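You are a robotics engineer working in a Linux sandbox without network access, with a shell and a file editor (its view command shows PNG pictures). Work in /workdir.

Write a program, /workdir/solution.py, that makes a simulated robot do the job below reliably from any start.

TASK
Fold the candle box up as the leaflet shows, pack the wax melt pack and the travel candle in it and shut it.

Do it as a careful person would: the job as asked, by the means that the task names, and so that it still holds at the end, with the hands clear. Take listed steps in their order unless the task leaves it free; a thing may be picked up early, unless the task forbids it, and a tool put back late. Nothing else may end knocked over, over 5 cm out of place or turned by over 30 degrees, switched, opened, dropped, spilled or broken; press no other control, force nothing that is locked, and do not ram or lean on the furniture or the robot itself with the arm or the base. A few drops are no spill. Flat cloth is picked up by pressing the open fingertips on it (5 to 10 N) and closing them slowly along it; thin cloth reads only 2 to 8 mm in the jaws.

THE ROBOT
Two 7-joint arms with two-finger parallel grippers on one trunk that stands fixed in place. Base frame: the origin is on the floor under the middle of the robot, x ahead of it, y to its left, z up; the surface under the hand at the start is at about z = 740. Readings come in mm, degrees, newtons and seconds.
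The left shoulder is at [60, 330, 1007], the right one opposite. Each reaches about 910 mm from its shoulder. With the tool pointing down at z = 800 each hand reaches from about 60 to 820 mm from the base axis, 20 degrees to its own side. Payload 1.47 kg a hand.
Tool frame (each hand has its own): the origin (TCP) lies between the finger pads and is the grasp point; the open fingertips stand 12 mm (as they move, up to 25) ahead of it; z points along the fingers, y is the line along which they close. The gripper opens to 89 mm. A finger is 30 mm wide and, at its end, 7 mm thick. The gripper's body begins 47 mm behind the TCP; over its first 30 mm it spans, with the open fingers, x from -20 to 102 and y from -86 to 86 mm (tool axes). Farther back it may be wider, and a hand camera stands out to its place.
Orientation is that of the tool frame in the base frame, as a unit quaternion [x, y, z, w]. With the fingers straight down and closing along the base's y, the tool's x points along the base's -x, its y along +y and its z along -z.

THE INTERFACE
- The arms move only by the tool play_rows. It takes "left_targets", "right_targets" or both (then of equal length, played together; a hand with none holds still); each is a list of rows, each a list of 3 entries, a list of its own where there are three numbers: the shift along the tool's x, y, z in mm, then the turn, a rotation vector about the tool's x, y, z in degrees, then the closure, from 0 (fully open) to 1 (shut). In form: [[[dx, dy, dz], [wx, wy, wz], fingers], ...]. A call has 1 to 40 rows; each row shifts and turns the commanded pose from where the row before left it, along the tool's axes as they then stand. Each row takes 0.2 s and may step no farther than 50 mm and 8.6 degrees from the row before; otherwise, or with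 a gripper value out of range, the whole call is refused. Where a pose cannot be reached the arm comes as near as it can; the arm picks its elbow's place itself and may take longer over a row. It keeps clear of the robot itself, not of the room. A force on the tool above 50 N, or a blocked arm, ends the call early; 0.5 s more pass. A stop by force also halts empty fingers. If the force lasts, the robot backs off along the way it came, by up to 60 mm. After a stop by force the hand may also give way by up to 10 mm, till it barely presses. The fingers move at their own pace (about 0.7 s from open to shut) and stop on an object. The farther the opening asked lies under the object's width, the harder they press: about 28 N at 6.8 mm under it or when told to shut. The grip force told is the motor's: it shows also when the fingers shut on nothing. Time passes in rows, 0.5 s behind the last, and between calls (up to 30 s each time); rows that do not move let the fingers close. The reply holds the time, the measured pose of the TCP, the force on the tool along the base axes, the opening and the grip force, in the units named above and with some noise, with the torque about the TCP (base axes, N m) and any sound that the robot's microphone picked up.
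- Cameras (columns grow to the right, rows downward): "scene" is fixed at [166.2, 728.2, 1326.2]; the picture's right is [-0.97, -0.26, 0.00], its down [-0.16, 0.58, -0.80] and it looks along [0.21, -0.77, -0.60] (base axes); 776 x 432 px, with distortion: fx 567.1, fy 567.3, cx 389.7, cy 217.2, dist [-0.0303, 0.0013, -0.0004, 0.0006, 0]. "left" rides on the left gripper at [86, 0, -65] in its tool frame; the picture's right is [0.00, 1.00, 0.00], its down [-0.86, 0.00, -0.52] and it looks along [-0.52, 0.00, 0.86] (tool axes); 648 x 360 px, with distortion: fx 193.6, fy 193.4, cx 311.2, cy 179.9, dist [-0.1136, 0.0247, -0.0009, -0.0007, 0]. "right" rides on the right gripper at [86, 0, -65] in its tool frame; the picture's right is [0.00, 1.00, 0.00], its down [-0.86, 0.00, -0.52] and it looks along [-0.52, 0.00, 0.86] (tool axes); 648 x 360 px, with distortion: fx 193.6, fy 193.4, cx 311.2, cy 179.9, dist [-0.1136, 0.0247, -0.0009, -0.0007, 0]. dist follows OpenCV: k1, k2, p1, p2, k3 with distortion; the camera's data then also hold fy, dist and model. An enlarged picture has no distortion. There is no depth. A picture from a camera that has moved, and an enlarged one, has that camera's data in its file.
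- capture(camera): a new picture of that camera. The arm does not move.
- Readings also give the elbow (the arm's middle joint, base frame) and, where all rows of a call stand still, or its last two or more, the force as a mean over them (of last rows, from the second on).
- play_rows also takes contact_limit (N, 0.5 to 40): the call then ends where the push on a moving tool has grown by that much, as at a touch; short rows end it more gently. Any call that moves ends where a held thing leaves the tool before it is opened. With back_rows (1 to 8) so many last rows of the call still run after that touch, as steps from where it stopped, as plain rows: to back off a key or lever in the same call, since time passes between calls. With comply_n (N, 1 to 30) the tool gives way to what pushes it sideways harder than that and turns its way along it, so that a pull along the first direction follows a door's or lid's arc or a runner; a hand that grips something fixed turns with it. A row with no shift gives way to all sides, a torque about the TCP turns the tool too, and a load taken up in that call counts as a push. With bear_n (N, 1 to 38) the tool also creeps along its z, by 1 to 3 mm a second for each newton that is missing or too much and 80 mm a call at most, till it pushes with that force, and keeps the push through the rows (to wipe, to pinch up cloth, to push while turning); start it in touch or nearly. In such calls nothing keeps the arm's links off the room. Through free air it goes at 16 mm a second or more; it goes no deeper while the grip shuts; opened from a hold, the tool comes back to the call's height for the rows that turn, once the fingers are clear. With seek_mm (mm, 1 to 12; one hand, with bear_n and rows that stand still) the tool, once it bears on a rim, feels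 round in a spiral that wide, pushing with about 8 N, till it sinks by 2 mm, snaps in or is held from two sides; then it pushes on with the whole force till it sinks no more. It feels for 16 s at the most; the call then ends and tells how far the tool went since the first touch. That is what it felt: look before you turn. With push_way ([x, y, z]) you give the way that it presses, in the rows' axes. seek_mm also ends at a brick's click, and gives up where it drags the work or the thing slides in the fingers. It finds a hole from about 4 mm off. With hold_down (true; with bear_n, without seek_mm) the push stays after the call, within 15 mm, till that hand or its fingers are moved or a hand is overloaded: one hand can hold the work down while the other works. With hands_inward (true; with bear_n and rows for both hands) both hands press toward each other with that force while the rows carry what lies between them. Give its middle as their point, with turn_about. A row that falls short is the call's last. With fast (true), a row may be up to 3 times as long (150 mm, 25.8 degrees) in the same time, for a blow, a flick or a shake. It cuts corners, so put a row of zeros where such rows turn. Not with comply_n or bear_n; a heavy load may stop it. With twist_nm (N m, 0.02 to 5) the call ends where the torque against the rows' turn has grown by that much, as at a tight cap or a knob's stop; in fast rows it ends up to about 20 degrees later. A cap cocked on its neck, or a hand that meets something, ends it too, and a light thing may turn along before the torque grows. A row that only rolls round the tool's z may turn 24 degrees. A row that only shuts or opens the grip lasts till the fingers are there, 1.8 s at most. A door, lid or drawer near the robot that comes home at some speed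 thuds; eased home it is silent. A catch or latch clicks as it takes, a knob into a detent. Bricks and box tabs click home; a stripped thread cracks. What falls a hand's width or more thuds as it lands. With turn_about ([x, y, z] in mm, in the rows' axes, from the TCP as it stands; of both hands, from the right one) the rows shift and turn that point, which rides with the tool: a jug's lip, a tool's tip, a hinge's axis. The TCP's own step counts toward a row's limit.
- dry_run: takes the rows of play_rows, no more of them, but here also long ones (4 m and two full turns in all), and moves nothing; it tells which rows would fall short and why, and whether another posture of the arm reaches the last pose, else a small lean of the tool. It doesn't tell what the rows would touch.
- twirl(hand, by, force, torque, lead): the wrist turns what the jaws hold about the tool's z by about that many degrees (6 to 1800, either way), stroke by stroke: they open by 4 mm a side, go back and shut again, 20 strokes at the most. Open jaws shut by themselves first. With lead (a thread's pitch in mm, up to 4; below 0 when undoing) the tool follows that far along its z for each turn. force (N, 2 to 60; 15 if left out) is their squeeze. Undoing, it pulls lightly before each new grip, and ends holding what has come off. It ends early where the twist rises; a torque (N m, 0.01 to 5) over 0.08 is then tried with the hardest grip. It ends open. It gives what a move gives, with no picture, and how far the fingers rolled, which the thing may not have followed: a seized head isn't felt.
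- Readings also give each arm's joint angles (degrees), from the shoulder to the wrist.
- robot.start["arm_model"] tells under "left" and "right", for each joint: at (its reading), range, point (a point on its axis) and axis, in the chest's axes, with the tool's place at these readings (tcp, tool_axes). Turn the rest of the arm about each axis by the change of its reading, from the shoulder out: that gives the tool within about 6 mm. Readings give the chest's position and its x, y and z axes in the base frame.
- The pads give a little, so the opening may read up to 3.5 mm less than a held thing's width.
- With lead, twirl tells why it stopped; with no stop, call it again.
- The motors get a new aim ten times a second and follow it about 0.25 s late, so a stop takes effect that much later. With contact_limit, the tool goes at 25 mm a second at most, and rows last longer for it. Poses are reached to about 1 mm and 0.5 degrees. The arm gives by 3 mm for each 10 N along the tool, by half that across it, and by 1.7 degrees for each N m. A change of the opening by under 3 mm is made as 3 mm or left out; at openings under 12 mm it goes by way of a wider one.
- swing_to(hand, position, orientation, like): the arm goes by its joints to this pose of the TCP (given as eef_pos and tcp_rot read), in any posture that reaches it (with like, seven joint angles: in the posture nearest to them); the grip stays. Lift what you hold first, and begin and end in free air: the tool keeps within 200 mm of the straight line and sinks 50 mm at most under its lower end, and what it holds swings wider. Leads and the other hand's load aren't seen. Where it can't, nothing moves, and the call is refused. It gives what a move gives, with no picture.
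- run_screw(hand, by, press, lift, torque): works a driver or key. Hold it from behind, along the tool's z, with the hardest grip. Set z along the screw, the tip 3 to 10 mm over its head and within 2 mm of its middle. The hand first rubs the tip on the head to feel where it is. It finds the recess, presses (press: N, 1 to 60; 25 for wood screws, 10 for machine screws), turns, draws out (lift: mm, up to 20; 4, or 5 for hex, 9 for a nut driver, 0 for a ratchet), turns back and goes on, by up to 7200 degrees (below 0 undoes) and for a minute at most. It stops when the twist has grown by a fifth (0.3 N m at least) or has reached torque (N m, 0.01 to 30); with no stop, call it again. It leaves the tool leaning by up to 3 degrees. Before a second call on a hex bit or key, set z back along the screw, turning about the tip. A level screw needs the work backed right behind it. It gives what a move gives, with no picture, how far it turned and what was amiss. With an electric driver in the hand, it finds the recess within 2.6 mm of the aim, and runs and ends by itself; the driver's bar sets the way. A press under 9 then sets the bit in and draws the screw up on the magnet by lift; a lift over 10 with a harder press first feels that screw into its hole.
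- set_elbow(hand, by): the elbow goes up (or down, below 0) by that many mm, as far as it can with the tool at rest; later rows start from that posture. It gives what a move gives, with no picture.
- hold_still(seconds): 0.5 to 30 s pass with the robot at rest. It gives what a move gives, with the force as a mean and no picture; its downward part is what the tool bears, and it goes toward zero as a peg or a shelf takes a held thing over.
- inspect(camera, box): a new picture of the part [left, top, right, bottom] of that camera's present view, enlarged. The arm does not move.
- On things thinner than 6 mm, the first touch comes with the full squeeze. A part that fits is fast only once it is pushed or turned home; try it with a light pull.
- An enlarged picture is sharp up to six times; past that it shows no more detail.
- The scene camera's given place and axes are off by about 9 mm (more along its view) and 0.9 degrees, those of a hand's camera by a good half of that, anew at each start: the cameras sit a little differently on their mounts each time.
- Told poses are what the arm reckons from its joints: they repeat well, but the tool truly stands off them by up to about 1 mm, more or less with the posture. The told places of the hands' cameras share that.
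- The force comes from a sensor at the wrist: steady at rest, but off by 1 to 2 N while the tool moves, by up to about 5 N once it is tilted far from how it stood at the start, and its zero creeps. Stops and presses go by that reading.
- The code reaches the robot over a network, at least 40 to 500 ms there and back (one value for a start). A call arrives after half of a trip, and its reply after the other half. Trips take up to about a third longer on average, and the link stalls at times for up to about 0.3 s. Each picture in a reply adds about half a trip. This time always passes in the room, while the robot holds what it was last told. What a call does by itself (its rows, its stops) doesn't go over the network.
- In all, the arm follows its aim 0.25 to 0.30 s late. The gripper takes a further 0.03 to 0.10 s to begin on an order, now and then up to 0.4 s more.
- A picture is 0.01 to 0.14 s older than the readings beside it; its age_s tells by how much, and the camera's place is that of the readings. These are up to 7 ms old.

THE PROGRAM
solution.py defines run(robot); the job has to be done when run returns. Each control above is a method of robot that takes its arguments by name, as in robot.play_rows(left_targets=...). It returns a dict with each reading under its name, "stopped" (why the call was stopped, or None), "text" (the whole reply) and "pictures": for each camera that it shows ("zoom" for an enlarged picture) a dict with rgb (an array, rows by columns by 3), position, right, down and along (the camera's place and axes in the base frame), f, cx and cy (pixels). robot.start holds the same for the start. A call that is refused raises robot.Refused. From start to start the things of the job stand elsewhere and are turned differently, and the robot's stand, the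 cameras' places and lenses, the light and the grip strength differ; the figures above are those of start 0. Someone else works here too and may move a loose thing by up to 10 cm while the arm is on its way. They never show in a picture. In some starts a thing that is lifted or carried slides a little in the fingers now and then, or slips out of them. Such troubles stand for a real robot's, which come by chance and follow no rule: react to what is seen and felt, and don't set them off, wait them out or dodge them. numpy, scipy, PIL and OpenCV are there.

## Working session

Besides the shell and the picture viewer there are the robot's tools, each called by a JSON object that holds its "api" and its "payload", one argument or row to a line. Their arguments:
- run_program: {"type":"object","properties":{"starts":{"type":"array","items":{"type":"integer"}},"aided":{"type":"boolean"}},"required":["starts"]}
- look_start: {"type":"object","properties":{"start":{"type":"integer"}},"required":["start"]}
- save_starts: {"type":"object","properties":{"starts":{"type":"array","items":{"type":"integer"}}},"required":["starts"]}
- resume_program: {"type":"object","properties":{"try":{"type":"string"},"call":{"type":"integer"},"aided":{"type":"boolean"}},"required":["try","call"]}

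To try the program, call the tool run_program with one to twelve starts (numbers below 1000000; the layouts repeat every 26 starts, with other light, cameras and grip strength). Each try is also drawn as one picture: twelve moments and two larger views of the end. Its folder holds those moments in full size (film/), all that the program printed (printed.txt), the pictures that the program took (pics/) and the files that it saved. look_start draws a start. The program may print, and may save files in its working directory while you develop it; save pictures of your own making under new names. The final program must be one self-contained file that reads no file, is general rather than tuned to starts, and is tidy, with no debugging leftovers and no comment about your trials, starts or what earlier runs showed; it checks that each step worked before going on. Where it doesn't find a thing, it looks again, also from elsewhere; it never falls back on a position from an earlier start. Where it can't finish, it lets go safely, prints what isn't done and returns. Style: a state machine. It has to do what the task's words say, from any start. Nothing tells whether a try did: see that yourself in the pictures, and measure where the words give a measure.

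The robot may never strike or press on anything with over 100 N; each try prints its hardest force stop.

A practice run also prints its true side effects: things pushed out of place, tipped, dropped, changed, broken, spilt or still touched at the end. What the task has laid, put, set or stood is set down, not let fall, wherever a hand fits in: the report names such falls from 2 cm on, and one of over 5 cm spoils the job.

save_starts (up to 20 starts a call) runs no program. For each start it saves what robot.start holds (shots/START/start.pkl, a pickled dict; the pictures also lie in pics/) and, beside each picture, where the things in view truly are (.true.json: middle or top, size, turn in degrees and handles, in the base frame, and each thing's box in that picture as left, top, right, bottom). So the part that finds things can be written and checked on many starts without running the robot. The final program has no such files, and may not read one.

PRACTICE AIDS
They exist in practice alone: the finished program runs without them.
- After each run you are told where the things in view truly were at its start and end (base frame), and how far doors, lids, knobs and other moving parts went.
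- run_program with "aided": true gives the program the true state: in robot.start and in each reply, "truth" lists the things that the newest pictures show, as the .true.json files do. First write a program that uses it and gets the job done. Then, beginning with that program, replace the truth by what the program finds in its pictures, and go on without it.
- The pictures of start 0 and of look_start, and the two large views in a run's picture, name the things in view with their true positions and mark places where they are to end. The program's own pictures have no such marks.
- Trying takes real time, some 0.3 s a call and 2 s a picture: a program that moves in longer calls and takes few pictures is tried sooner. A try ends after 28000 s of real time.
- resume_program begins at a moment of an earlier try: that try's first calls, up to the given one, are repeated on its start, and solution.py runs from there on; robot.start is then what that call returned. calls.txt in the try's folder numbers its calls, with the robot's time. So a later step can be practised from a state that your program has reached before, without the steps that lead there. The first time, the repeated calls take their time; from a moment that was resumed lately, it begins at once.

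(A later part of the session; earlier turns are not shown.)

```bash
cd /workdir && sed -n 1,480p src/p3_job.py
```

```text
# ---------------------------------------------------------------------------- the workbench

class Bench(Body):
    """The hands at the box: keeps track of it and turns box-frame places into waypoints."""

    def __init__(self, robot):
        super().__init__(robot)
        self.cameras = {}
        self.box = dict.fromkeys([*HINGES, "rise", "pitch"], 0.0)
        self.front, self.rear = self.hands
        self.places, self.packed, self.lid_pressed = {}, [], False
        self.edge = self.cloths = self.region = self.snag = None
        self.turned = 0

    def to_base(self, point):
        return vec(self.box["x"], self.box["y"], TABLE) + box_axes(self.box) @ point

    def to_box(self, point):
        return box_axes(self.box).T @ (point - self.to_base((0, 0, 0)))

    def along(self, *direction):
        return box_axes(self.box) @ direction

    def way(self, point, axes, width, offset=None):
        """The waypoint that has a point of the tool (else its tip's middle) at a point of the box."""
        offset = (0, 0, tip_depth(width)) if offset is None else offset
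        return Way(self.to_base(point - axes @ offset),
                   box_axes(self.box) @ axes * (1, self.box["mirror"], 1), closure(width))

    def pad_way(self, point, axes, width, side, x=0.0):
        """Likewise for the tip of the pad that lies toward one side."""
        return self.way(point, axes, width, (x, np.sign(axes[:, 1] @ side) * width / 2, tip_depth(width)))

    def pivoted(self, way, point, axis, angle):
        """A waypoint turned about a line of the box frame."""
        axes, centre = box_axes(self.box), self.to_base(point)
        spin = axes @ turn(axis, angle) @ axes.T
        return Way(centre + spin @ (way.position - centre), spin @ way.axes, way.closure)

    def tip(self, hand, x=0.0):
        return self.to_box(hand.position + hand.axes @ (x, 0, tip_depth(hand.width)))

    def push(self, hand):
        """The force that the hand exerts, in the box frame."""
        return -box_axes(self.box).T @ hand.force

    def view(self, hand, picture):
        if hand not in self.cameras:
            self.cameras[hand] = Camera(picture)
        return View(self.cameras[hand], picture, self.left.solids() + self.right.solids())

    def look(self, *hands):
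        return [self.view(hand, self.call("capture", camera=hand.name)["pictures"][hand.name])
                for hand in hands or self.hands]

    def step_back(self):
        """Lifts the hands that are in free air, for another view."""
        for hand in self.hands:
            if hand.position[2] > TABLE + 85:
                with suppress(Failed):
                    self.move(hand, hand.shifted(50 * UP))

    def locate(self, *forms, **loose):
        """Measures the box's place and the hinges named, which may be off by the degrees given.

        Of the forms given, it takes the one that matches best.
        """
        guesses = [{**self.box, **form} for form in forms] or [self.box]
        folded = [key for key in HINGES if any(guess[key] > 3 for guess in guesses)]
        spread = {"x": 12, "y": 12, "yaw": 6, "pitch": 0.3, "rise": 0.5, **dict.fromkeys(folded, 2.5), **loose}
        steps = {"x": 32, "y": 32, "yaw": 12, **{key: off for key, off in loose.items() if off > 5}}

        def best_fit(**place):
            fits = [(fit_box(views, start, spread), guess) for guess in ({**each, **place} for each in guesses)
                    for start in (guess, match_box(views, guess, steps))]
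            return max(fits, key=lambda pair: np.divide(*pair[0].agreement.sum(axis=0) + (0, 30)))
        for _ in range(3):
            views = self.look()
            fit, guess = best_fit()
            if loose and np.hypot(fit.box["x"] - guess["x"], fit.box["y"] - guess["y"]) > 10:
                fit, guess = best_fit(**{key: fit.box[key] for key in ("x", "y", "yaw")})
            matched, telling = fit.agreement.sum(axis=0)
            if matched > 0.6 * telling and max(fit.doubt[key] for key in ("x", "y", "yaw")) < 1:
                self.box = {**guess, **{key: fit.box[key] for key in ("x", "y", "yaw", *loose)}}
                return
            self.step_back()
        raise Failed("the box was not to be made out")

    def end_of(self, hand):
        """The sign of Y on the side from which a hand comes."""
        return -1 if hand is self.front else 1

    def side_hands(self, place):
        """The hands for the near and the far side of a box at this place, so that the arms do not cross."""
        beyond = place["y"] - 200 * box_axes({**self.box, **place})[1, 0]
        return self.hands[::-1] if beyond > 0 else self.hands

    def unpacked(self):
        return [item for item in (WAX, CANDLE) if item.name not in self.packed]

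    def item_corners(self):
        """The corners of the items that were seen on the table."""
        return [corner for item in self.unpacked() if item.name in self.places
                for corner in placed(item.shape, self.places[item.name])]

    def clear_stretch(self):
        """A y at which a finger has room beside the far edge."""
        things = [self.to_box(corner)[:2] for corner in self.item_corners()]

        def room(y):
            return min([40] + [np.linalg.norm(thing - (-122, y)) for thing in things]) - abs(y - 5) / 20
        return max(range(-40, 46, 5), key=room)

    def work_place(self, best, nearest_edge, half_width):
        """Where to work on the box: between the cloths, at the best x that edge and items allow."""
        mirror = self.box["mirror"]
        nearest_item = min((x for x, _, _ in self.item_corners()), default=np.inf)
        least, most = np.add(self.cloths, (325, -225) if mirror > 0 else (222, -302))
        return {"x": max(self.edge + nearest_edge, min(best, nearest_item - half_width - 10)),
                "y": min(max(0, least), most), "yaw": 90.0 + 90 * mirror}

    def hold(self, hand, point, axes, force, height=2 * HALF):
        """Keeps a point pressed down with the shut fingers, and looks whether it is the right one."""
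        self.move(hand, *(self.way((*point, height + z), axes, 0) for z in (55, 20, 9, 4)))
        self.bear(hand, force, -UP, stay=True)
        self.require(self.push(hand)[2] < -force / 2, "the holding hand found nothing to press on")
        self.locate()
        self.require(np.linalg.norm(self.tip(hand)[:2] - point) < 12, "the box has moved")

    def stand_on(self, hand, force, sideways):
        """Keeps a hand pressed down, its arm eased till it pushes sideways only as much as given."""
        self.bear(hand, force, -UP, stay=True)
        for _ in range(4):
            excess = self.push(hand)[:2] - sideways
            if np.linalg.norm(excess) < 1.5:
                break
            self.bear(hand, force, -UP, 1.0, stay=True, shift=self.along(*-excess / 1.2, 0))

    def pinch(self, hand, way, thickness=2 * HALF):
        """Shuts the fingers and makes sure of what is between them."""
        self.move(hand, way._replace(closure=1.0))
        self.check_pinch(hand, thickness)

    def check_pinch(self, hand, thickness=2 * HALF):
        self.require(thickness - 1.5 < hand.width < thickness + 2,
                     f"the {hand.name} hand's fingers are {hand.width:.1f} mm apart, not {thickness:.1f}")

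    def feel(self, hand, way_at, depth, direction, force, stiffness):
        """Goes deeper or back along a line till the hand pushes with about this force."""
        idle = self.push(hand) @ direction
        for _ in range(6):
            self.move(hand, *[way_at(depth)] * 2, step=4)
            missing = force - (self.push(hand) @ direction - idle)
            if abs(missing) < 1.2:
                return depth
            depth += np.clip(missing / stiffness, -4, 4)
        raise Failed("the finger did not find its touch")

    def let_go(self):
        """Sets down what is held, opens the fingers and takes both hands away, upward."""
        for hand in self.hands:
            hand.aim_where_it_is()
            try:
                if hand.width > 40 and closure(hand.width) < hand.aim.closure - 0.02:
                    self.move(hand, hand.shifted(-70 * UP), contact_limit=3, step=4)
                if hand.position[2] < TABLE + 200:
                    width = min(hand.width + 12, OPEN) if hand.width > 1 else 0
                    self.move(hand, *[hand.shifted(width=width)] * 3)
                    self.move(hand, hand.shifted(-45 * hand.axes[:, 2]), step=12)
                self.rise(180, hand)
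            except Failed as trouble:
                print(f"The {hand.name} hand could not draw back fully: {trouble}.")


def lid_frame(back, lid=0.0):
    """The lid's hinge, the direction along the lid and its inner face's normal."""
    angle = back + lid
    return (vec(0, FLOOR_Y + WALL * cosd(back), HALF + WALL * sind(back)),
            vec(0, cosd(angle), sind(angle)), vec(0, -sind(angle), cosd(angle)))


def lid_point(back, lid, x, along, inward):
    hinge, direction, normal = lid_frame(back, lid)
    return hinge + x * X + along * direction + inward * normal


# ---------------------------------------------------------------------------- the job

class Job(Bench):
    """The states: each is a method that returns the name of the next one."""

    TRIES = 4
    AFTER_TROUBLE = {"free_blank": "check_snag", "fold_front_wall": "check_front_wall", "tuck_wings": "check_lid",
                     "raise_lid": "check_lid", "tuck_flap": "check_lid", "press_lid": "check_lid"}

    def run(self, state="survey"):
        tries = Counter()
        while state != "done":
            tries[state] += 1
            if tries[state] > self.TRIES * (3 if state.startswith(("check", "make")) else 1):
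                print(f"Not done: {state.replace('_', ' ')} and the steps after it.")
                return
            try:
                if state != "survey":
                    self.rehearse(state)
                state = getattr(self, state)()
            except Failed as trouble:
                print(f"{state}: {trouble}.")
                self.let_go()
                state = self.AFTER_TROUBLE.get(state, state)
        print("The box is folded, packed and shut.")

    def rehearse(self, state):
        """Learns a state's waypoints. At the near side the hand is turned round if that is much easier."""
        self.turned = 0
        self.script = Rehearsal(self).plan(state)
        if state.endswith("near_side"):
            self.turned = 180
            script = Rehearsal(self).plan(state)
            if self.effort(script) + 15 < self.effort(self.script):
                self.script = script
            else:
                self.turned = 0

    # -- finding things

    def survey(self):
        """Finds the blank and the items, and from the blank's views how the cameras sit."""
        pictures = self.readings.get("pictures") or {}
        at_start = all(hand.name in pictures for hand in self.hands)
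        sights = [[self.view(hand, pictures[hand.name]) for hand in self.hands] if at_start else self.look()]
        for swivel in (175, 270, 175, 90, 175, 270):
            match, x, y, _ = find_blank(sights[-1])
            self.spread_hands(*((x, y) if match > 0.4 else (440, 60)), swivel)
            sights = sights[-2:] + [self.look()]
            if len(sights) == 3 and swivel == 270 and self.calibrate(sum(sights, [])):
                break
        else:
            raise Failed("the blank was not found")
        views = sum(sights, [])
        mirror = self.box["mirror"] = 1 if cosd(self.box["yaw"]) < 0 else -1
        self.front, self.rear = self.hands[::mirror]
        self.edge, right, left = work_area(views, self.box)
        self.cloths, self.snag = (right, left), find_snag(views, self.box)
        self.right.chain.side_room = 506 - (left + right) / 2
        x, y = PLAN[..., 0], PLAN[..., 1]
        self.region = (x > self.edge) & (x < self.edge + 400) & (y > right - 80) & (y < left + 100)
        for item in (WAX, CANDLE):
            place = find_item(item, views, self.region)
            if place:
                self.places[item.name] = place
        return "crease_near_side"

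    def spread_hands(self, x, y, swivel):
        """Poses both hands over a spot, their cameras turned so far from the robot by way of inboard."""
        ahead, apart, height = {90: (0, 190, 260), 175: (45, 165, 220), 270: (0, 120, 160)}[swivel]
        self.approach({hand: Way(vec(max(x, 420) + ahead, min(y, 90) + side * apart, TABLE + height),
                                 tool(180 + side * swivel), 0.0)
                       for hand, side in zip(self.hands, (1, -1))})

    def calibrate(self, views):
        """Fits the blank and both cameras' mounts to views of it; tells whether they all agree."""
        cameras = list(self.cameras.values())
        for camera in cameras:
            camera.error[:] = 0
        match, x, y, yaw = find_blank(views)
        guess = {**self.box, "x": x, "y": y, "yaw": yaw, "mirror": 1}
        fit = fit_box(views, guess, {"x": 20, "y": 20, "yaw": 6}, cameras, (14, 12, 9, 6, 4, 3, 3))
        self.box = fit.box
        return match > 0.3 and len(fit.agreement) > 4 and all(a > 0.6 * b for a, b in fit.agreement)

    # -- leaflet, step 2: the sides

    def crease_near_side(self):
        """Holds the near side flat and lifts the rest, so that the side then stands off the table."""
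        holder, hand = self.side_hands(self.box)
        y, end = self.clear_stretch(), self.end_of(hand)
        holding, axes = tool(90 * end + self.turned, 12, -45 * end), tool(90 * end, 4, 180)
        self.approach({holder: self.way((88, y, 110), holding, 0), hand: self.way((-85, y, 110), axes, 70)})
        self.locate(near=8)
        self.hold(holder, (88, y), holding, 25)
        self.box.update(rise=max(self.box["near"], 0), near=0.0)
        for _ in range(3):
            self.lift_far_edge(hand, axes, y)
            self.box["rise"] = 12.0
            self.locate(rise=8)
            if self.box["rise"] > 7:
                self.rise(100, holder)
                self.box.update(near=self.box["rise"], rise=0.0)
                return "fold_near_side"
        self.box.update(near=self.box["rise"], rise=0.0)
        raise Failed("the blank's far edge slid off the finger")

    def lift_far_edge(self, hand, axes, y):
        """Presses a pad against the far edge and takes it along, upward, by friction."""
        length = 2 * FLOOR_X + SIDE

        def at(radius, height, angle=0.0):
            point = (FLOOR_X - radius * cosd(angle), y, height + radius * sind(angle))
            return self.pad_way(point, axes, 70, -X)
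        low = max(self.box["rise"] - 1.0, 0) if self.box["rise"] > 2 else 0
        self.move(hand, *(at(length + 8, z, low) for z in (45, 15, 6, 6)))
        height = 0 if low else -self.feel(hand, lambda depth: at(length + 8, -depth), -1, -UP, 2.5, 3.3)
        radius = length - self.feel(hand, lambda depth: at(length - depth, height, low), 4, X, 7.5, 1.3)
        self.move(hand, *(at(radius, height, angle) for angle in np.linspace(low, 36, 12)))
        self.wait(1.5)
        self.move(hand, *(at(radius, height, angle) for angle in (32, 28, 24, 20)),
                  at(length + 18, height, 20), self.way((-90, y, 135), axes, 70))

    def fold_near_side(self):
        hand, holder = self.side_hands(self.box)
        self.fold_side("near", 1, hand, holder, 30 * self.end_of(hand))
        return "crease_far_side" if self.snag is None else "free_blank"

    def near_wall(self, end, height, width):
        """A hand astride the near wall, its camera toward one end."""
        lean = 90 - self.box["near"] - 2
        point = vec(FLOOR_X, -10 * end, HALF) + height * vec(sind(lean), 0, cosd(lean))
        return self.way(point, tool(90 * end, lean, 0), width)

    def free_blank(self):
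        """Pinches the cloth in which the blank's end is caught, and draws the blank out of it."""
        left, right = self.hands
        end = self.end_of(left)
        wall, caught = partial(self.near_wall, -end), self.to_box(self.snag)

        def over_cloth(height, width):
            return self.way(caught + height * UP, tool(90 * end, 12, 90 * end), width)

        def slide_blank(way, **options):
            before = right.position
            reply = self.move(right, way, **options)
            self.box["x"], self.box["y"] = (self.to_base((0, 0, 0)) + right.position - before)[:2]
            return reply["stopped"]
        self.approach({left: over_cloth(120, 60), right: wall(100, 30)})
        self.locate()
        caught = self.to_box(self.snag)
        self.move(left, over_cloth(45, 60))
        self.move(left, over_cloth(5, 60), contact_limit=6, step=4)
        height = self.tip(left)[2]
        self.move(left, *(over_cloth(height - sink, width) for sink, width in enumerate(np.linspace(48, 0, 4))))
        self.move(left, over_cloth(height + 10, 0), step=2)
        self.require(left.width > 1, "the cloth is not in the fingers")
        self.locate()
        self.move(right, *(wall(z, 30) for z in (100, 70, 45, 30, 14)))
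        self.pinch(right, right.aim)
        grip, line = right.aim, self.along(*unit(caught - (FLOOR_X, 0, 0)))
        held = slide_blank(right.shifted(self.snag - 115 * line - self.to_base(caught)), contact_limit=11, step=5)
        self.check_pinch(right)
        if held:
            slide_blank(grip, step=10)
        self.play({left: [left.shifted(width=50)] * 2, right: [right.shifted(width=30)] * 2})
        self.rise(130, left, right)
        self.require(not held, "the cloth did not come off the blank")
        return "crease_far_side"

    def check_snag(self):
        """Looks anew where a cloth lies on the blank."""
        views = []
        for swivel in (175, 270):
            self.spread_hands(self.box["x"], self.box["y"], swivel)
            views += self.look()
        self.locate(near=8)
        self.snag = find_snag(views, self.box) if views else None
        return "crease_far_side" if self.snag is None else "free_blank"

    def crease_far_side(self):
        """Slides the blank by its near wall into free room, then lifts it off the held far side."""
        goal = self.work_place(400, 90, 112)
        hand, holder = self.side_hands(goal)
        end = self.end_of(holder)
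        holding, spot, wall = tool(90 * end, 30, 180), (-86, 25 * end), partial(self.near_wall, end)
        outward = holder.chain.outward
        self.approach({hand: wall(100, 30),
                       holder: Way(self.to_base(155 * UP) + (90, 150 * outward, 0), tool(90 * outward, 10), 1.0)})
        self.locate()
        self.move(hand, *(wall(height, 30) for height in (70, 45, 30, 17)))
        self.pinch(hand, hand.aim)
        self.box.update(goal)
        self.play({hand: divide(hand.aim, wall(17, 0), 16),
                   holder: divide(holder.aim, self.way((-85, 60 * end, 110), tool(90 * end, 25, 180), 0), 16)})
        self.check_pinch(hand)
        self.locate()
        self.hold(holder, spot, holding, 22)
        grip = hand.aim

        def lifted(*angles):
            return [self.pivoted(grip, (-FLOOR_X, 0, HALF), -Y, angle) for angle in angles]
        self.move(hand, *lifted(*range(4, 39, 2)))
        self.wait(2)
        self.check_pinch(hand)
        self.move(hand, *lifted(*range(34, 13, -4)))
        self.move(holder, self.way((-85, 40 * end, 100), holding, 0))
        self.rise(100, holder)
        self.move(hand, *lifted(10, 6, 3, 0), *[grip._replace(closure=closure(30))] * 2, wall(100, 30))
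        self.box["far"] = 15.0
        return "fold_far_side"

    def fold_far_side(self):
        holder, hand = self.side_hands(self.work_place(400, 90, 112))
        self.fold_side("far", -1, hand, holder, self.clear_stretch())
        return "fold_front_ears"

    def fold_side(self, name, side, hand, holder, y):
        """Runs a slanted pad under the side's edge and folds it well past upright, as it springs back."""
        outward, slant, width, bite = side * X, 30, 22, 11
        end = self.end_of(hand)
        axes = tool(self.turned - 90 * side * end, slant, 90 - 90 * side)
        holding = tool(-90 * side * end, 15, 90 + 90 * side)
        ramp = -axes[:, 2]
        lowest = 1 + PAD_THICKNESS * sind(slant)

        def beside(height):
            return self.pad_way((side * (FLOOR_X + SIDE + 7), y, height), axes, width, outward)

        def under(angle):
            across = cosd(angle) * outward + sind(angle) * UP
            edge = (vec(side * FLOOR_X, y, HALF) + SIDE * across
                    + HALF * (sind(angle) * outward - cosd(angle) * UP))
            if angle < 90 - slant:
                return self.pad_way(edge - ramp * min(bite, (edge[2] - lowest) / cosd(slant)), axes, width, outward)
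            return self.pad_way(edge - bite * across, axes, width, outward)
        spot = (-side * 32, y - end * 10)
        self.approach({hand: beside(100), holder: self.way((*spot, 100), holding, 0)})
        self.locate(**{name: 8})
        self.hold(holder, spot, holding, 30)
        self.move(hand, beside(55), beside(20), beside(10), beside(lowest))
        self.move(hand, *map(under, np.linspace(12, 133, 28)), step=5)
        self.wait(9)
        self.move(hand, *map(under, np.linspace(133, 62, 10)))
        self.move(hand, hand.shifted(self.along(*25 * ramp)))
        self.rise(110, hand, holder)
        self.box[name] = 77.0
        self.locate(**{name: 12})
        self.require(self.box[name] > 65, f"the {name} side stands at only {self.box[name]:.0f} degrees")

    # -- leaflet, step 3: the ears

    def fold_front_ears(self):
        self.fold_ears("front", -1, self.front, self.rear)
        return "fold_back_ears"

    def fold_back_ears(self):
        self.fold_ears("back", 1, self.rear, self.front)
        return "fold_front_wall"

    def fold_ears(self, name, end, hand, holder):
        """Pinches each ear from above and turns it about its hinge."""
        holding, spot = tool(-90 * end, 10, -90 * end), (0, -end * 128)

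        def ear(side, angle, width, height=20, out=0):
            across = cosd(angle) * end * Y - sind(angle) * side * X
            point = vec(side * (FLOOR_X + out), end * EAR_Y, height) + 32 * across
            return self.way(point, frame(-UP, side * across), width)
        self.approach({holder: self.way((*spot, 110), holding, 0), hand: ear(1, 0, 30, 110)})
        self.locate()
        self.hold(holder, spot, holding, 18)
        for wall, side in (("near", 1), ("far", -1)):
            if self.box[f"{wall} {name} ear"] > 45:
                continue
            self.move(hand, *(ear(side, 0, 30, height, 6) for height in (90, 55, 40, 28, 20)))
            self.pinch(hand, ear(side, 0, 0))
            self.move(hand, *(ear(side, angle, 0) for angle in np.linspace(0, 142, 20)[1:]))
            self.wait(5)
            self.check_pinch(hand)
            self.box[f"{wall} {name} ear"] = 83.0
            self.move(hand, *(ear(side, angle, 0) for angle in np.linspace(142, 80, 9)[1:]),
                      *[ear(side, 80, 24)] * 3, ear(side, 80, 24, 90))
        self.rise(110, holder)

    # -- leaflet, steps 4 and 5: the front wall, rolled in over the ears

    def fold_front_wall(self):
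        """Raises the front flap with a finger, rolls it over the ears and presses its tabs home."""
        front, rear = self.front, self.rear
        gripping, x = tool(90, 18, 90), -33

        def wall(lift, width, out=0):
```

```bash
cd /workdir && sed -n 481,948p src/p3_job.py
```

```text
            return self.way((FLOOR_X + out, 12, 9.6 + lift), gripping, width)

        def finger(x, y, z, lean, side, back=0.0):
            return self.way((x, y, z), tool(180, lean, -90), 0, (0, side, tip_depth(0) - back))

        def heading(angle):
            return vec(-cosd(angle), sind(angle))

        def raising(angle, shift):
            point = (vec(shift - FLOOR_Y, HALF) + 87.3 * heading(angle) + HALF * heading(angle - 90)
                     - 15 * heading(max(angle, 60)))
            return finger(np.interp(angle, (45, 85), (20, x)), *point, np.interp(angle, (60, 90), (30, 15)), 13, 8.5)

        def rolling(angle, radius, *tool_point):
            point = (vec(-63, 40.3) + WALL_TOP * heading(min(angle, 140)) + radius * heading(angle)
                     + HALF * heading(angle - 90))
            return finger(x, *point, *tool_point)
        self.approach({front: finger(20, -170, 90, 30, 6.5), rear: wall(100, 30, 5)})
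        self.locate()
        self.move(rear, wall(100, 30, 5), wall(45, 30, 5), wall(28, 30, 5), wall(14, 30, 4), wall(0, 30, 4))
        self.pinch(rear, wall(0, 0))
        self.box["near"] = 88.0
        self.locate()
        grip = rear.aim

        def lifted(height):
            return grip._replace(position=grip.position + height * UP)
        if self.box["front"] < 30:
            self.move(rear, lifted(58), step=15)
            self.check_pinch(rear)
            self.move(front, finger(20, -170, 30, 30, 6.5))
            self.move(front, raising(22, -28), raising(22, -7), step=8)
            self.play({rear: [lifted(height) for height in (40, 20, 0)],
                       front: [raising(22, shift) for shift in (-6, -3, 1)]}, step=8)
        self.move(rear, lifted(-7))
        if self.box["inner"] < 40:
            self.move(front, *(raising(angle, 1) for angle in np.linspace(22, 90, 18)))
            self.move(front, *(rolling(angle, 27, np.interp(angle, (110, 170), (15, 0)), 6.5)
                               for angle in range(110, 181, 10)), step=3)
        else:
            self.move(front, finger(x, -66, 90, 0, -6.5), finger(x, -66, 60, 0, -6.5))
            self.move(front, finger(x, -66, 38, 0, -6.5), finger(x, -38, 38, 0, -6.5), step=2.5)
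        self.move(front, rolling(184, 22, 0, -6.5),
                  *(rolling(angle, radius, 0, -6.5) for angle, radius in ((195, 24), (210, 27), (225, 31), (233, 35))),
                  step=2.5)
        self.move(front, *(rolling(angle, radius, 0, -13, 8.5)
                           for angle, radius in ((245, 25), (258, 25), (270, 25), (282, 26))), step=2)
        self.move(front, *[finger(x, -50, 4.5, 0, 0)] * 3, step=3)
        self.bear(front, 12, self.along(0, -1, 0), 4.0)
        self.stand_on(front, 32, (0, -4))
        self.move(rear, *[rear.shifted(width=26)] * 3, rear.shifted(75 * UP, 26))
        self.box.update(WALL_LOCKED, top=60, inner=118)
        self.box["x"], self.box["y"] = self.to_base((0, self.tip(front)[1] + 44, 0))[:2]
        self.press_tabs_home()
        self.move(front, front.shifted(self.along(0, 12, 18)), step=4)
        self.rise(130, front, rear)
        return "check_front_wall"

    def press_tabs_home(self):
        """Presses the wall's top till the tabs click; a twist of the finger inside brings them nearer the slots."""
        front, rear = self.front, self.rear

        def at(height, x=50, y=FRONT_MIDDLE - 3):
            return self.way((x, y, height), tool(130, 30, 40), 0)
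        self.approach({rear: at(110, 65, -30)})
        self.locate()
        self.move(rear, at(85), at(65))
        for twist in (0, 13, -26):
            if twist:
                twisted = front.aim._replace(axes=turn(UP, twist * self.box["mirror"]) @ front.aim.axes)
                self.move(front, *divide(front.aim, twisted, 8), bear_n=32, push_way=[0, 0, 1], hold_down=True)
            self.move(rear, at(52))
            for force in (20, 32, 38):
                clicked = "click" in self.bear(rear, force, -UP)["text"]
                if clicked or self.tip(rear)[2] < 38:
                    break
            self.move(rear, rear.shifted(25 * UP), step=12)
            if clicked:
                break
        self.move(rear, rear.shifted(25 * UP))

    def check_front_wall(self):
        """Looks whether the front wall stays up by itself."""
        self.approach({self.rear: self.way((0, 130, 170), tool(90), OPEN),
                       self.front: self.way((20, -100, 130), tool(180), OPEN)})
        self.locate(WALL_LOCKED, WALL_CURLED, WALL_RAISED, WALL_FLAT, front=5)
        return "crease_lid" if self.box["front"] > 80 else "fold_front_wall"

    # -- leaflet, steps 6 and 7: the back wall, the wings and the flap

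    def crease_lid(self):
        """Tips the box forward by its front wall, so that the other hand can pinch the lid's parts."""
        front, rear = self.front, self.rear
        foot, rest = (0, -65, 0), 50

        def tipped(way, tilt):
            return self.pivoted(way, foot, X, tilt)

        def wall(width, tilt=0, lift=0):
            return tipped(self.way((20, FRONT_MIDDLE, 16 + lift), tool(180), width), tilt)

        def wing(side, width, tilt, back, fold=0, away=0, lead=0):
            hinge, along, normal = lid_frame(back)
            across = cosd(fold) * side * X + sind(fold) * normal
            slant = 10 if side < 0 else 2
            shaft = cosd(slant) * along + sind(slant) * across
            point = hinge + side * LID_X * X + 80 * along + 22 * across + away * shaft + lead * (normal + along / 3)
            return tipped(self.way(point, frame(-shaft, -side * across), width), tilt)

        def flap(width, tilt, back, fold=0, away=0):
            hinge, along, normal = lid_frame(back)
            shaft = cosd(fold) * along + sind(fold) * normal
            return tipped(self.way(hinge + LID * along + (8 + away) * shaft, frame(-shaft, -X), width), tilt)

        def together(*stations):
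            moments = np.vstack([np.linspace(a, b, 7)[1:] for a, b in zip(stations, stations[1:])])
            self.play({front: [wall(0, tilt) for tilt in moments[:, 0]],
                       rear: [wing(-1, 0, tilt, back, fold, 0, lead) for tilt, back, fold, lead in moments]})

        def take(way_at):
            """Pinches a panel, coming from beyond its edge; way_at takes the opening and the distance."""
            self.move(rear, way_at(60, 10), step=20)
            self.move(rear, *[way_at(0, 0)] * 3)
            self.check_pinch(rear)
        self.approach({rear: self.way((0, 260, 240), tool(90), 60)})
        self.approach({front: wall(34, 0, 110)})
        self.locate(**{key: 12 for key in ("back", "near wing", "far wing", "flap") if self.box[key] > 3})
        self.move(front, *(wall(34, 0, lift) for lift in (60, 36, 24, 12, 0)))
        self.pinch(front, front.aim, 9.4)
        self.box.update(self.work_place(440, 130, 95))
        back, fold = self.box["back"], self.box["far wing"]
        tilt = 45 - back / 2
        self.move(front, *divide(front.aim, wall(0), 6), *(wall(0, angle) for angle in np.linspace(0, tilt, 10)))
        self.check_pinch(front, 9.4)
        self.approach({rear: wing(-1, 60, tilt, back, fold, 90)})
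        take(lambda width, away: wing(-1, width, tilt, back, fold, away))
        self.box["back"] = 46.0
        together((tilt, back, fold, 0), (25, max(back, 20), fold, 5), (5, 55, fold, 7), (5, 92, fold, 7))
        self.wait(5)
        together((5, 92, fold, 7), (20, rest, fold, 0))
        for side, name in ((-1, "far wing"), (1, "near wing")):
            fold = self.box[name]
            if side > 0:
                self.approach({rear: wing(side, 60, 20, rest, fold, 90)})
                take(lambda width, away: wing(1, width, 20, rest, fold, away))
            self.box[name] = 51.0
            self.move(rear, *(wing(side, 0, 20, rest, angle) for angle in np.linspace(fold, 96, 15)[1:]))
            self.check_pinch(rear)
            self.move(rear, *(wing(side, 0, 20, rest, angle) for angle in np.linspace(96, 51, 8)[1:]),
                      *[wing(side, 30, 20, rest, 51)] * 3, wing(side, 30, 20, rest, 51, 90))
        fold = self.box["flap"]
        self.move(rear, flap(60, 20, rest, fold, 55))
        take(lambda width, away: flap(width, 20, rest, fold, away))
        tilts = np.linspace(20, 0, 6)[1:]
        self.play({front: [wall(0, tilt) for tilt in tilts],
                   rear: [flap(0, tilt, rest, max(fold, 20 - tilt)) for tilt in tilts]})
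        self.move(front, *[wall(34)] * 3, wall(34, 0, 60), self.way((20, -220, 150), tool(180), 34))
        self.box["flap"] = 54.0
        self.move(rear, *(flap(0, 0, *pair) for pair in np.linspace((rest, max(fold, 20)), (22, 100), 14)))
        self.wait(2)
        self.check_pinch(rear)
        self.move(rear, *(flap(0, 0, *pair) for pair in np.linspace((22, 100), (rest, 54), 9)),
                  *[flap(40, 0, rest, 54)] * 3, flap(40, 0, rest, 54, 70))
        self.rise(260, rear)
        self.locate(back=10, lid=8)
        self.require(self.box["back"] > 30, "the back wall's fold did not take")
        return "make_room" if self.in_the_way() else self.packing_step()

    # -- packing

    def packing_step(self):
        return ("pack_wax", "pack_candle", "tuck_wings")[len(self.packed)]

    def grasp_of(self, item):
        """Where in the box frame an item was last seen, and where the camera of the hand that takes it points."""
        place = self.places[item.name]
        across = self.box["mirror"] * (place["yaw"] - self.box["yaw"]) + 90
        camera = item.camera + (across - item.camera + 90) % 180 - 90 if item is WAX else item.camera
        return self.to_box(vec(place["x"], place["y"], TABLE))[:2], camera

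    def free_place(self):
        """The nearest place at which the box leaves room to take the next item, or else to shut it."""
        if not self.unpacked():
            return self.work_place(min(480, self.edge + 255), 130, 0)
        item, (right, left) = self.unpacked()[0], self.cloths
        if item.name not in self.places or np.abs(self.grasp_of(item)[0]).max() < FLOOR_X + 20:
            return self.box
        spot, camera = self.grasp_of(item)
        gripper = np.array([gripper_balls(*self.way((*spot, z), tool(camera), 80)[:2]) for z in (8, 35, 60)])
        card = np.vstack([point for solid in box_solids(self.box) for point in np.linspace(solid[1:], solid[:-1], 4)])
        shifts = [vec(x, y, 0) for x, y in product((0, -20, -40), range(-80, 81, 20)) if x == y == 0 or (
            self.box["x"] + x > self.edge + 90 and right + 180 < self.box["y"] + y < left - 150)]
        x, y, _ = min(shifts, key=lambda shift: np.linalg.norm(shift) / 100 + crowding(
            gripper, np.c_[card + shift, np.full(len(card), 5)]))
        return {"x": self.box["x"] + x, "y": self.box["y"] + y}

    def in_the_way(self):
        place = self.free_place()
        return np.hypot(place["x"] - self.box["x"], place["y"] - self.box["y"]) > 19

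    def aside(self, hand):
        """Where a hand waits, out of the other's way and with the box in view."""
        return self.way((0, -220, 180) if hand is self.front else (0, 260, 220), tool(180), OPEN)

    def make_room(self):
        """Slides the box by its front wall."""
        front = self.front

        def wall(width, height):
            return self.way((34, FRONT_MIDDLE, height), tool(180), width)
        self.approach({self.rear: self.aside(self.rear)})
        self.approach({front: wall(28, 125)})
        self.locate()
        self.move(front, *(wall(28, height) for height in (76, 52, 40, 28, 20)))
        self.pinch(front, front.aim, 9.4)
        self.box.update(self.free_place())
        self.move(front, wall(0, 20), step=10)
        self.move(front, *[wall(28, 20)] * 3, wall(28, 110))
        return self.packing_step()

    def pack_wax(self):
        return self.pack(WAX)

    def pack_candle(self):
        return self.pack(CANDLE)

    def seek(self, item, *hands):
        """Looks for an item near where it was; if need be all over, from higher up and with both cameras."""
        last = self.places.get(item.name)
        near = last is None or np.hypot(PLAN[..., 0] - last["x"], PLAN[..., 1] - last["y"]) < 140
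        for region in (self.region & near, self.region, self.region):
            place = find_item(item, self.look(*hands), region)
            if place:
                self.places[item.name] = place
                return
            self.step_back()
            hands = self.hands
        raise Failed(f"the {item.name} was not found")

    def pack(self, item):
        """Carries an item, low over the table and round the raised lid, to its slot."""
        firm, slack, low, carry = item.width - 4, item.width + 6, 8, 56

        def at(spot, height, camera, width):
            return self.way((*spot, height), tool(camera), width, (0, 0, tip_depth(item.width)))

        def check_hold(trouble):
            self.require(abs(hand.width - item.width) < 2.5, f"the {item.name} {trouble}")
        if item.name not in self.places:
            self.seek(item)
        spot, camera = self.grasp_of(item)
        hand = self.rear if spot[1] > 0 else self.front
        self.approach({self.other(hand): self.aside(self.other(hand))})
        self.approach({hand: at(spot, 185, camera, 80)})
        self.locate()
        for height in (90, 45, 42):
            self.seek(item, hand)
            if self.in_the_way():
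                self.rise(185, hand)
                return "make_room"
            before, (spot, camera) = spot, self.grasp_of(item)
            self.require(height == 90 or np.linalg.norm(spot - before) < 15, f"the {item.name} has moved")
            outside = np.abs(spot).max() > FLOOR_X
            wide = 80 if outside else item.width + 12
            self.move(hand, at(spot, height, camera, wide))
        self.move(hand, at(spot, low, camera, wide), contact_limit=8, step=5)
        self.require(self.tip(hand)[2] < 20, f"a finger landed on the {item.name}")
        self.move(hand, *[at(spot, low, camera, firm)] * 4)
        self.move(hand, at(spot, carry, camera, firm), step=13)
        check_hold("is not in the fingers")
        start = hand.aim
        self.locate()
        route = [at(item.slot, carry, item.camera, firm)]
        if spot[1] > 50:
            route[:0] = [at((min(spot[0], -165), spot[1]), carry, camera, firm),
                         *(at(point, carry, item.camera, firm) for point in ((-155, 50), (-110, item.slot[1])))]
        self.move(hand, *route)
        check_hold("slipped out")
        self.move(hand, at(item.slot, low - 2, item.camera, firm), contact_limit=3, step=4)
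        if self.tip(hand)[2] > 22:
            self.move(hand, *route[::-1], start)
            self.require(False, f"the {item.name} did not reach the box's floor")
        self.move(hand, *[hand.shifted(width=slack)] * 3)
        self.move(hand, at(item.slot, 70, item.camera, slack), step=20)
        self.move(hand, at(item.slot, 120, item.camera, OPEN))
        self.check_packed(item, hand)
        self.rise(200, hand)
        self.packed.append(item.name)
        return "make_room" if self.in_the_way() else self.packing_step()

    def check_packed(self, item, hand):
        place = find_item(item, self.look(hand), self.region, TABLE + 2 * HALF)
        self.require(place, f"the {item.name} is not to be seen in the box")
        self.places[item.name] = place
        reach = np.abs([self.to_box(corner) for corner in placed(item.shape, place)]).max(axis=0)
        self.require(reach[0] < FLOOR_X + 4 and reach[1] < FLOOR_Y + 4, f"the {item.name} is not in the box")

    # -- leaflet, step 8: shutting

    def on_lid(self, back, lid, squeeze, lean, gap=-1.0, along=86):
        """The rear hand with one finger on the lid's back and the other beside the far wing."""
        point = lid_point(back, lid, 15 + squeeze, along, -HALF - gap)
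        return self.pad_way(point, turn(X, -lean) @ tool(90, 15, 180), 80, X, -PAD_HALF_WIDTH)

    def tuck_wings(self):
        """Swings the lid over and holds both wings in while they enter between the sides."""
        front, rear = self.front, self.rear
        holding = turn(X, 35) @ tool(180)

        def at_wing(opening, x, inward=18, along=76):
            return self.way(lid_point(90, 90 - opening, x, along, inward), turn(X, 15) @ tool(180, 25, 0), 0,
                            (PAD_HALF_WIDTH, 0, tip_depth(0)))

        def behind(y, z):
            way = self.on_lid(self.box["back"], self.box["lid"], -19, 50, 25, 92)
            return way._replace(position=way.position + self.along(0, y, z))
        self.approach({rear: self.way((0, 270, 230), tool(90), 80)})
        self.approach({front: self.way((45, -58, 130), holding, 0), rear: behind(70, 90)})
        self.locate(back=8, lid=8)
        self.hold(front, (45, -57), holding, 10, 46)
        sprung, upright, over = (self.box["back"], self.box["lid"], 50), (92, self.box["lid"], 44), (92, 40, 44)
        self.move(rear, behind(70, 20), behind(0, 0))
        self.move(rear, self.on_lid(*sprung[:2], -19, 50, 0, 92), step=8)
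        self.move(rear, *(self.on_lid(back, lid, -19, lean, 0, 92)
                          for back, lid, lean in (*np.linspace(sprung, upright, 14), *np.linspace(upright, over, 7))))
        self.wait(6)
        self.move(rear, self.on_lid(92, 38, -19, 44), step=2)
        self.move(front, self.way((60, -80, 65), holding, 0), self.way((125, -80, 80), holding, 0))
        self.rise(90, front)
        self.move(front, at_wing(52, 100), at_wing(52, 94), at_wing(52, 83))
        self.play({rear: [self.on_lid(92, 38, squeeze, 44) for squeeze in (-12, -6, 0, 0)],
                   front: [at_wing(52, 62.5 - squeeze) for squeeze in (-12, -6, 0, 0)]}, step=3)
        openings = np.linspace(46, 26, 9)
        self.play({rear: [self.on_lid(91, 89 - opening, 0, min(44, opening + 2)) for opening in openings],
                   front: [at_wing(opening, 62.5) for opening in openings]}, step=4)
        self.play({rear: [self.on_lid(91, 63, -15, 28)], front: [at_wing(26, 80)]}, step=4)
        self.move(front, at_wing(26, 92), at_wing(26, 92, -70, 130))
        self.move(rear, self.on_lid(91, 63, -18, 28), *[self.on_lid(91, 69, -18, 22)] * 3, step=4)
        self.wait(6)
        self.move(rear, rear.shifted(self.along(-6, 4, 12)), step=3)
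        self.move(rear, rear.shifted(self.along(-10, 30, 50)))
        return "check_lid"

    def check_lid(self):
        """Looks along the front wall and from behind how far the box is shut, and names the step that is due."""
        self.approach({self.front: self.way((35, -58, 130), tool(180), OPEN),
                       self.rear: self.way((-70, 130, 190), tool(135), OPEN)})
        self.locate(SPRUNG_OPEN, WINGS_IN, FLAP_OUTSIDE, FLAP_IN, back=8, lid=8, flap=5)
        swing = self.box["back"] + self.box["lid"]
        if self.box["near wing"] < 80:
            return "make_room" if self.in_the_way() else "tuck_wings"
        if swing < 163:
            return "tuck_flap"
        if self.flap_hangs_out():
            return "raise_lid"
        return "done" if self.lid_pressed and 173 < swing < 203 else "press_lid"

    def flap_hangs_out(self):
        """Looks from above whether there is card just before the front wall."""
        view, = self.look(self.front)
        strip = np.array([[self.to_base((x, -71, 40)) for x in range(-35, 36, 5)]])
        return view.sample(view.card, strip).mean() > 0.5

    def at_back(self, y, z=36):
        """The rear hand with a fingertip's edge behind the box."""
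        return self.way((0, y, z), tool(90, 30, 90), 0, FINGER_EDGE)

    def raise_lid(self):
        """Lifts the lid by its flap, so that the flap can swing over the front wall."""
        front, rear = self.front, self.rear

        def under_flap(y, z):
            return self.way((0, y, z), tool(180, 40, -90), 0, (0, PAD_THICKNESS, tip_depth(0)))
        self.approach({front: under_flap(-110, 120), rear: self.at_back(120, 130)})
        self.locate()
        self.play({rear: [self.at_back(110, 110), self.at_back(85)],
                   front: [under_flap(-105, 90), under_flap(-95, 24)]})
        self.play({rear: [self.at_back(65)], front: [under_flap(-68, 24)]}, step=5)
        self.move(front, under_flap(-68, 49), step=3)
        self.play({rear: [self.at_back(85)], front: [under_flap(-95, 49)]}, step=8)
        self.rise(130, front, rear)
        return "check_lid"

    def tuck_flap(self):
        """Folds the flap in with a fingertip on its face, which then takes it down behind the front wall."""
        front, rear = self.front, self.rear
        _, ahead, level = lid_point(self.box["back"], self.box["lid"], 0, LID, 0)

        def at_flap(y, z):
            return self.way((0, y, z), tool(-90, 5, 90), 0, FINGER_EDGE)
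        self.approach({front: at_flap(-100, 150), rear: self.at_back(120, 130)})
        self.locate()
        self.play({rear: [self.at_back(110, 110), self.at_back(85)],
                   front: [at_flap(-100, 130), at_flap(-88, level - 9)]})
        self.move(rear, self.at_back(61), step=4)
        self.move(front, at_flap(ahead - 22, level - 9), step=5)
        self.play({front: [at_flap(ahead + y, level - z) for y, z in ((-14, 12), (-8, 14), (-2, 15), (-2, 15))],
                   rear: [self.at_back(y) for y in (59, 55, 50, 50)]}, step=2)
        self.bear(rear, 11, self.along(0, -1, 0), 1.6, stay=True)
        self.move(front, at_flap(ahead - 2, 60), step=1.5)
        self.require(self.push(front)[2] > -12, "the flap has landed on the front wall")
        self.move(front, *[at_flap(ahead - 2, 42)] * 2, step=1.5)
        flap, back = (self.tip(hand, FINGER_EDGE[0])[1] for hand in (front, rear))
        self.play({front: [at_flap(flap - 4, 44), at_flap(flap - 14, 48)],
                   rear: [self.at_back(back + 12), self.at_back(back + 25)]}, step=4)
        self.rise(130, front, rear)
        self.box["x"], self.box["y"] = self.to_base((0, back - 65, 0))[:2]
        return "check_lid"

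    def press_lid(self):
        """Presses the front wall's top flat, then the lid till it lies level with the walls."""
        def at(y, height):
            return self.way((0, y, height), tool(-90), 0)
        self.approach({self.front: at(-33, 100)})
        self.locate()
        self.move(self.front, at(-70, 65), at(-70, 50))
        self.bear(self.front, 30, -UP, stay=True)
        self.wait(6)
        self.rise(90, self.front)
        self.move(self.front, at(-33, 90), at(-33, 65))
        self.move(self.front, at(-33, 39.5), step=3)
        self.wait(8)
        self.move(self.front, at(-33, 50), step=3)
        self.rise(140, self.front)
        self.lid_pressed = True
        return "check_lid"


class Rehearsal(Job):
    """Goes through a state without the robot, to learn the waypoints that follow each approach."""

    def __init__(self, job):
        vars(self).update(copy.deepcopy(vars(job), {id(job.robot): None, id(job.cameras): None}))

    def plan(self, state):
        self.script = []
        getattr(self, state)()
        return self.script

    def play(self, paths, approaching=(), **options):
        for ways in zip(*paths.values()):
            for hand, way in zip(paths, ways):
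                hand.aim = way
                self.readings[hand.name + "_eef_pos"] = way.position
                self.readings[hand.name + "_tcp_rot"] = Rotation.from_matrix(way.axes).as_quat()
            self.script.append(Moment({hand.name: hand.aim for hand in self.hands}, approaching))
        return {"text": "", "stopped": "contact_limit" in options}

    def approach(self, hovers):
        self.play({hand: [hover] for hand, hover in hovers.items()}, [hand.name for hand in hovers])

    def feel(self, hand, way_at, depth, *_):
        return depth

    def seek(self, item, *hands):
        self.places.setdefault(item.name, {"x": self.edge + 320, "y": self.box["y"], "z": TABLE, "yaw": 0.0})

    def tip(self, hand, x=0.0):
        return self.to_box(hand.aim.position + hand.aim.axes @ (x, 0, tip_depth(0)))

    def skip(self, *_, **__):
        return []

    wait = require = look = locate = check_packed = flap_hangs_out = skip


def run(robot):
    Job(robot).run()
```

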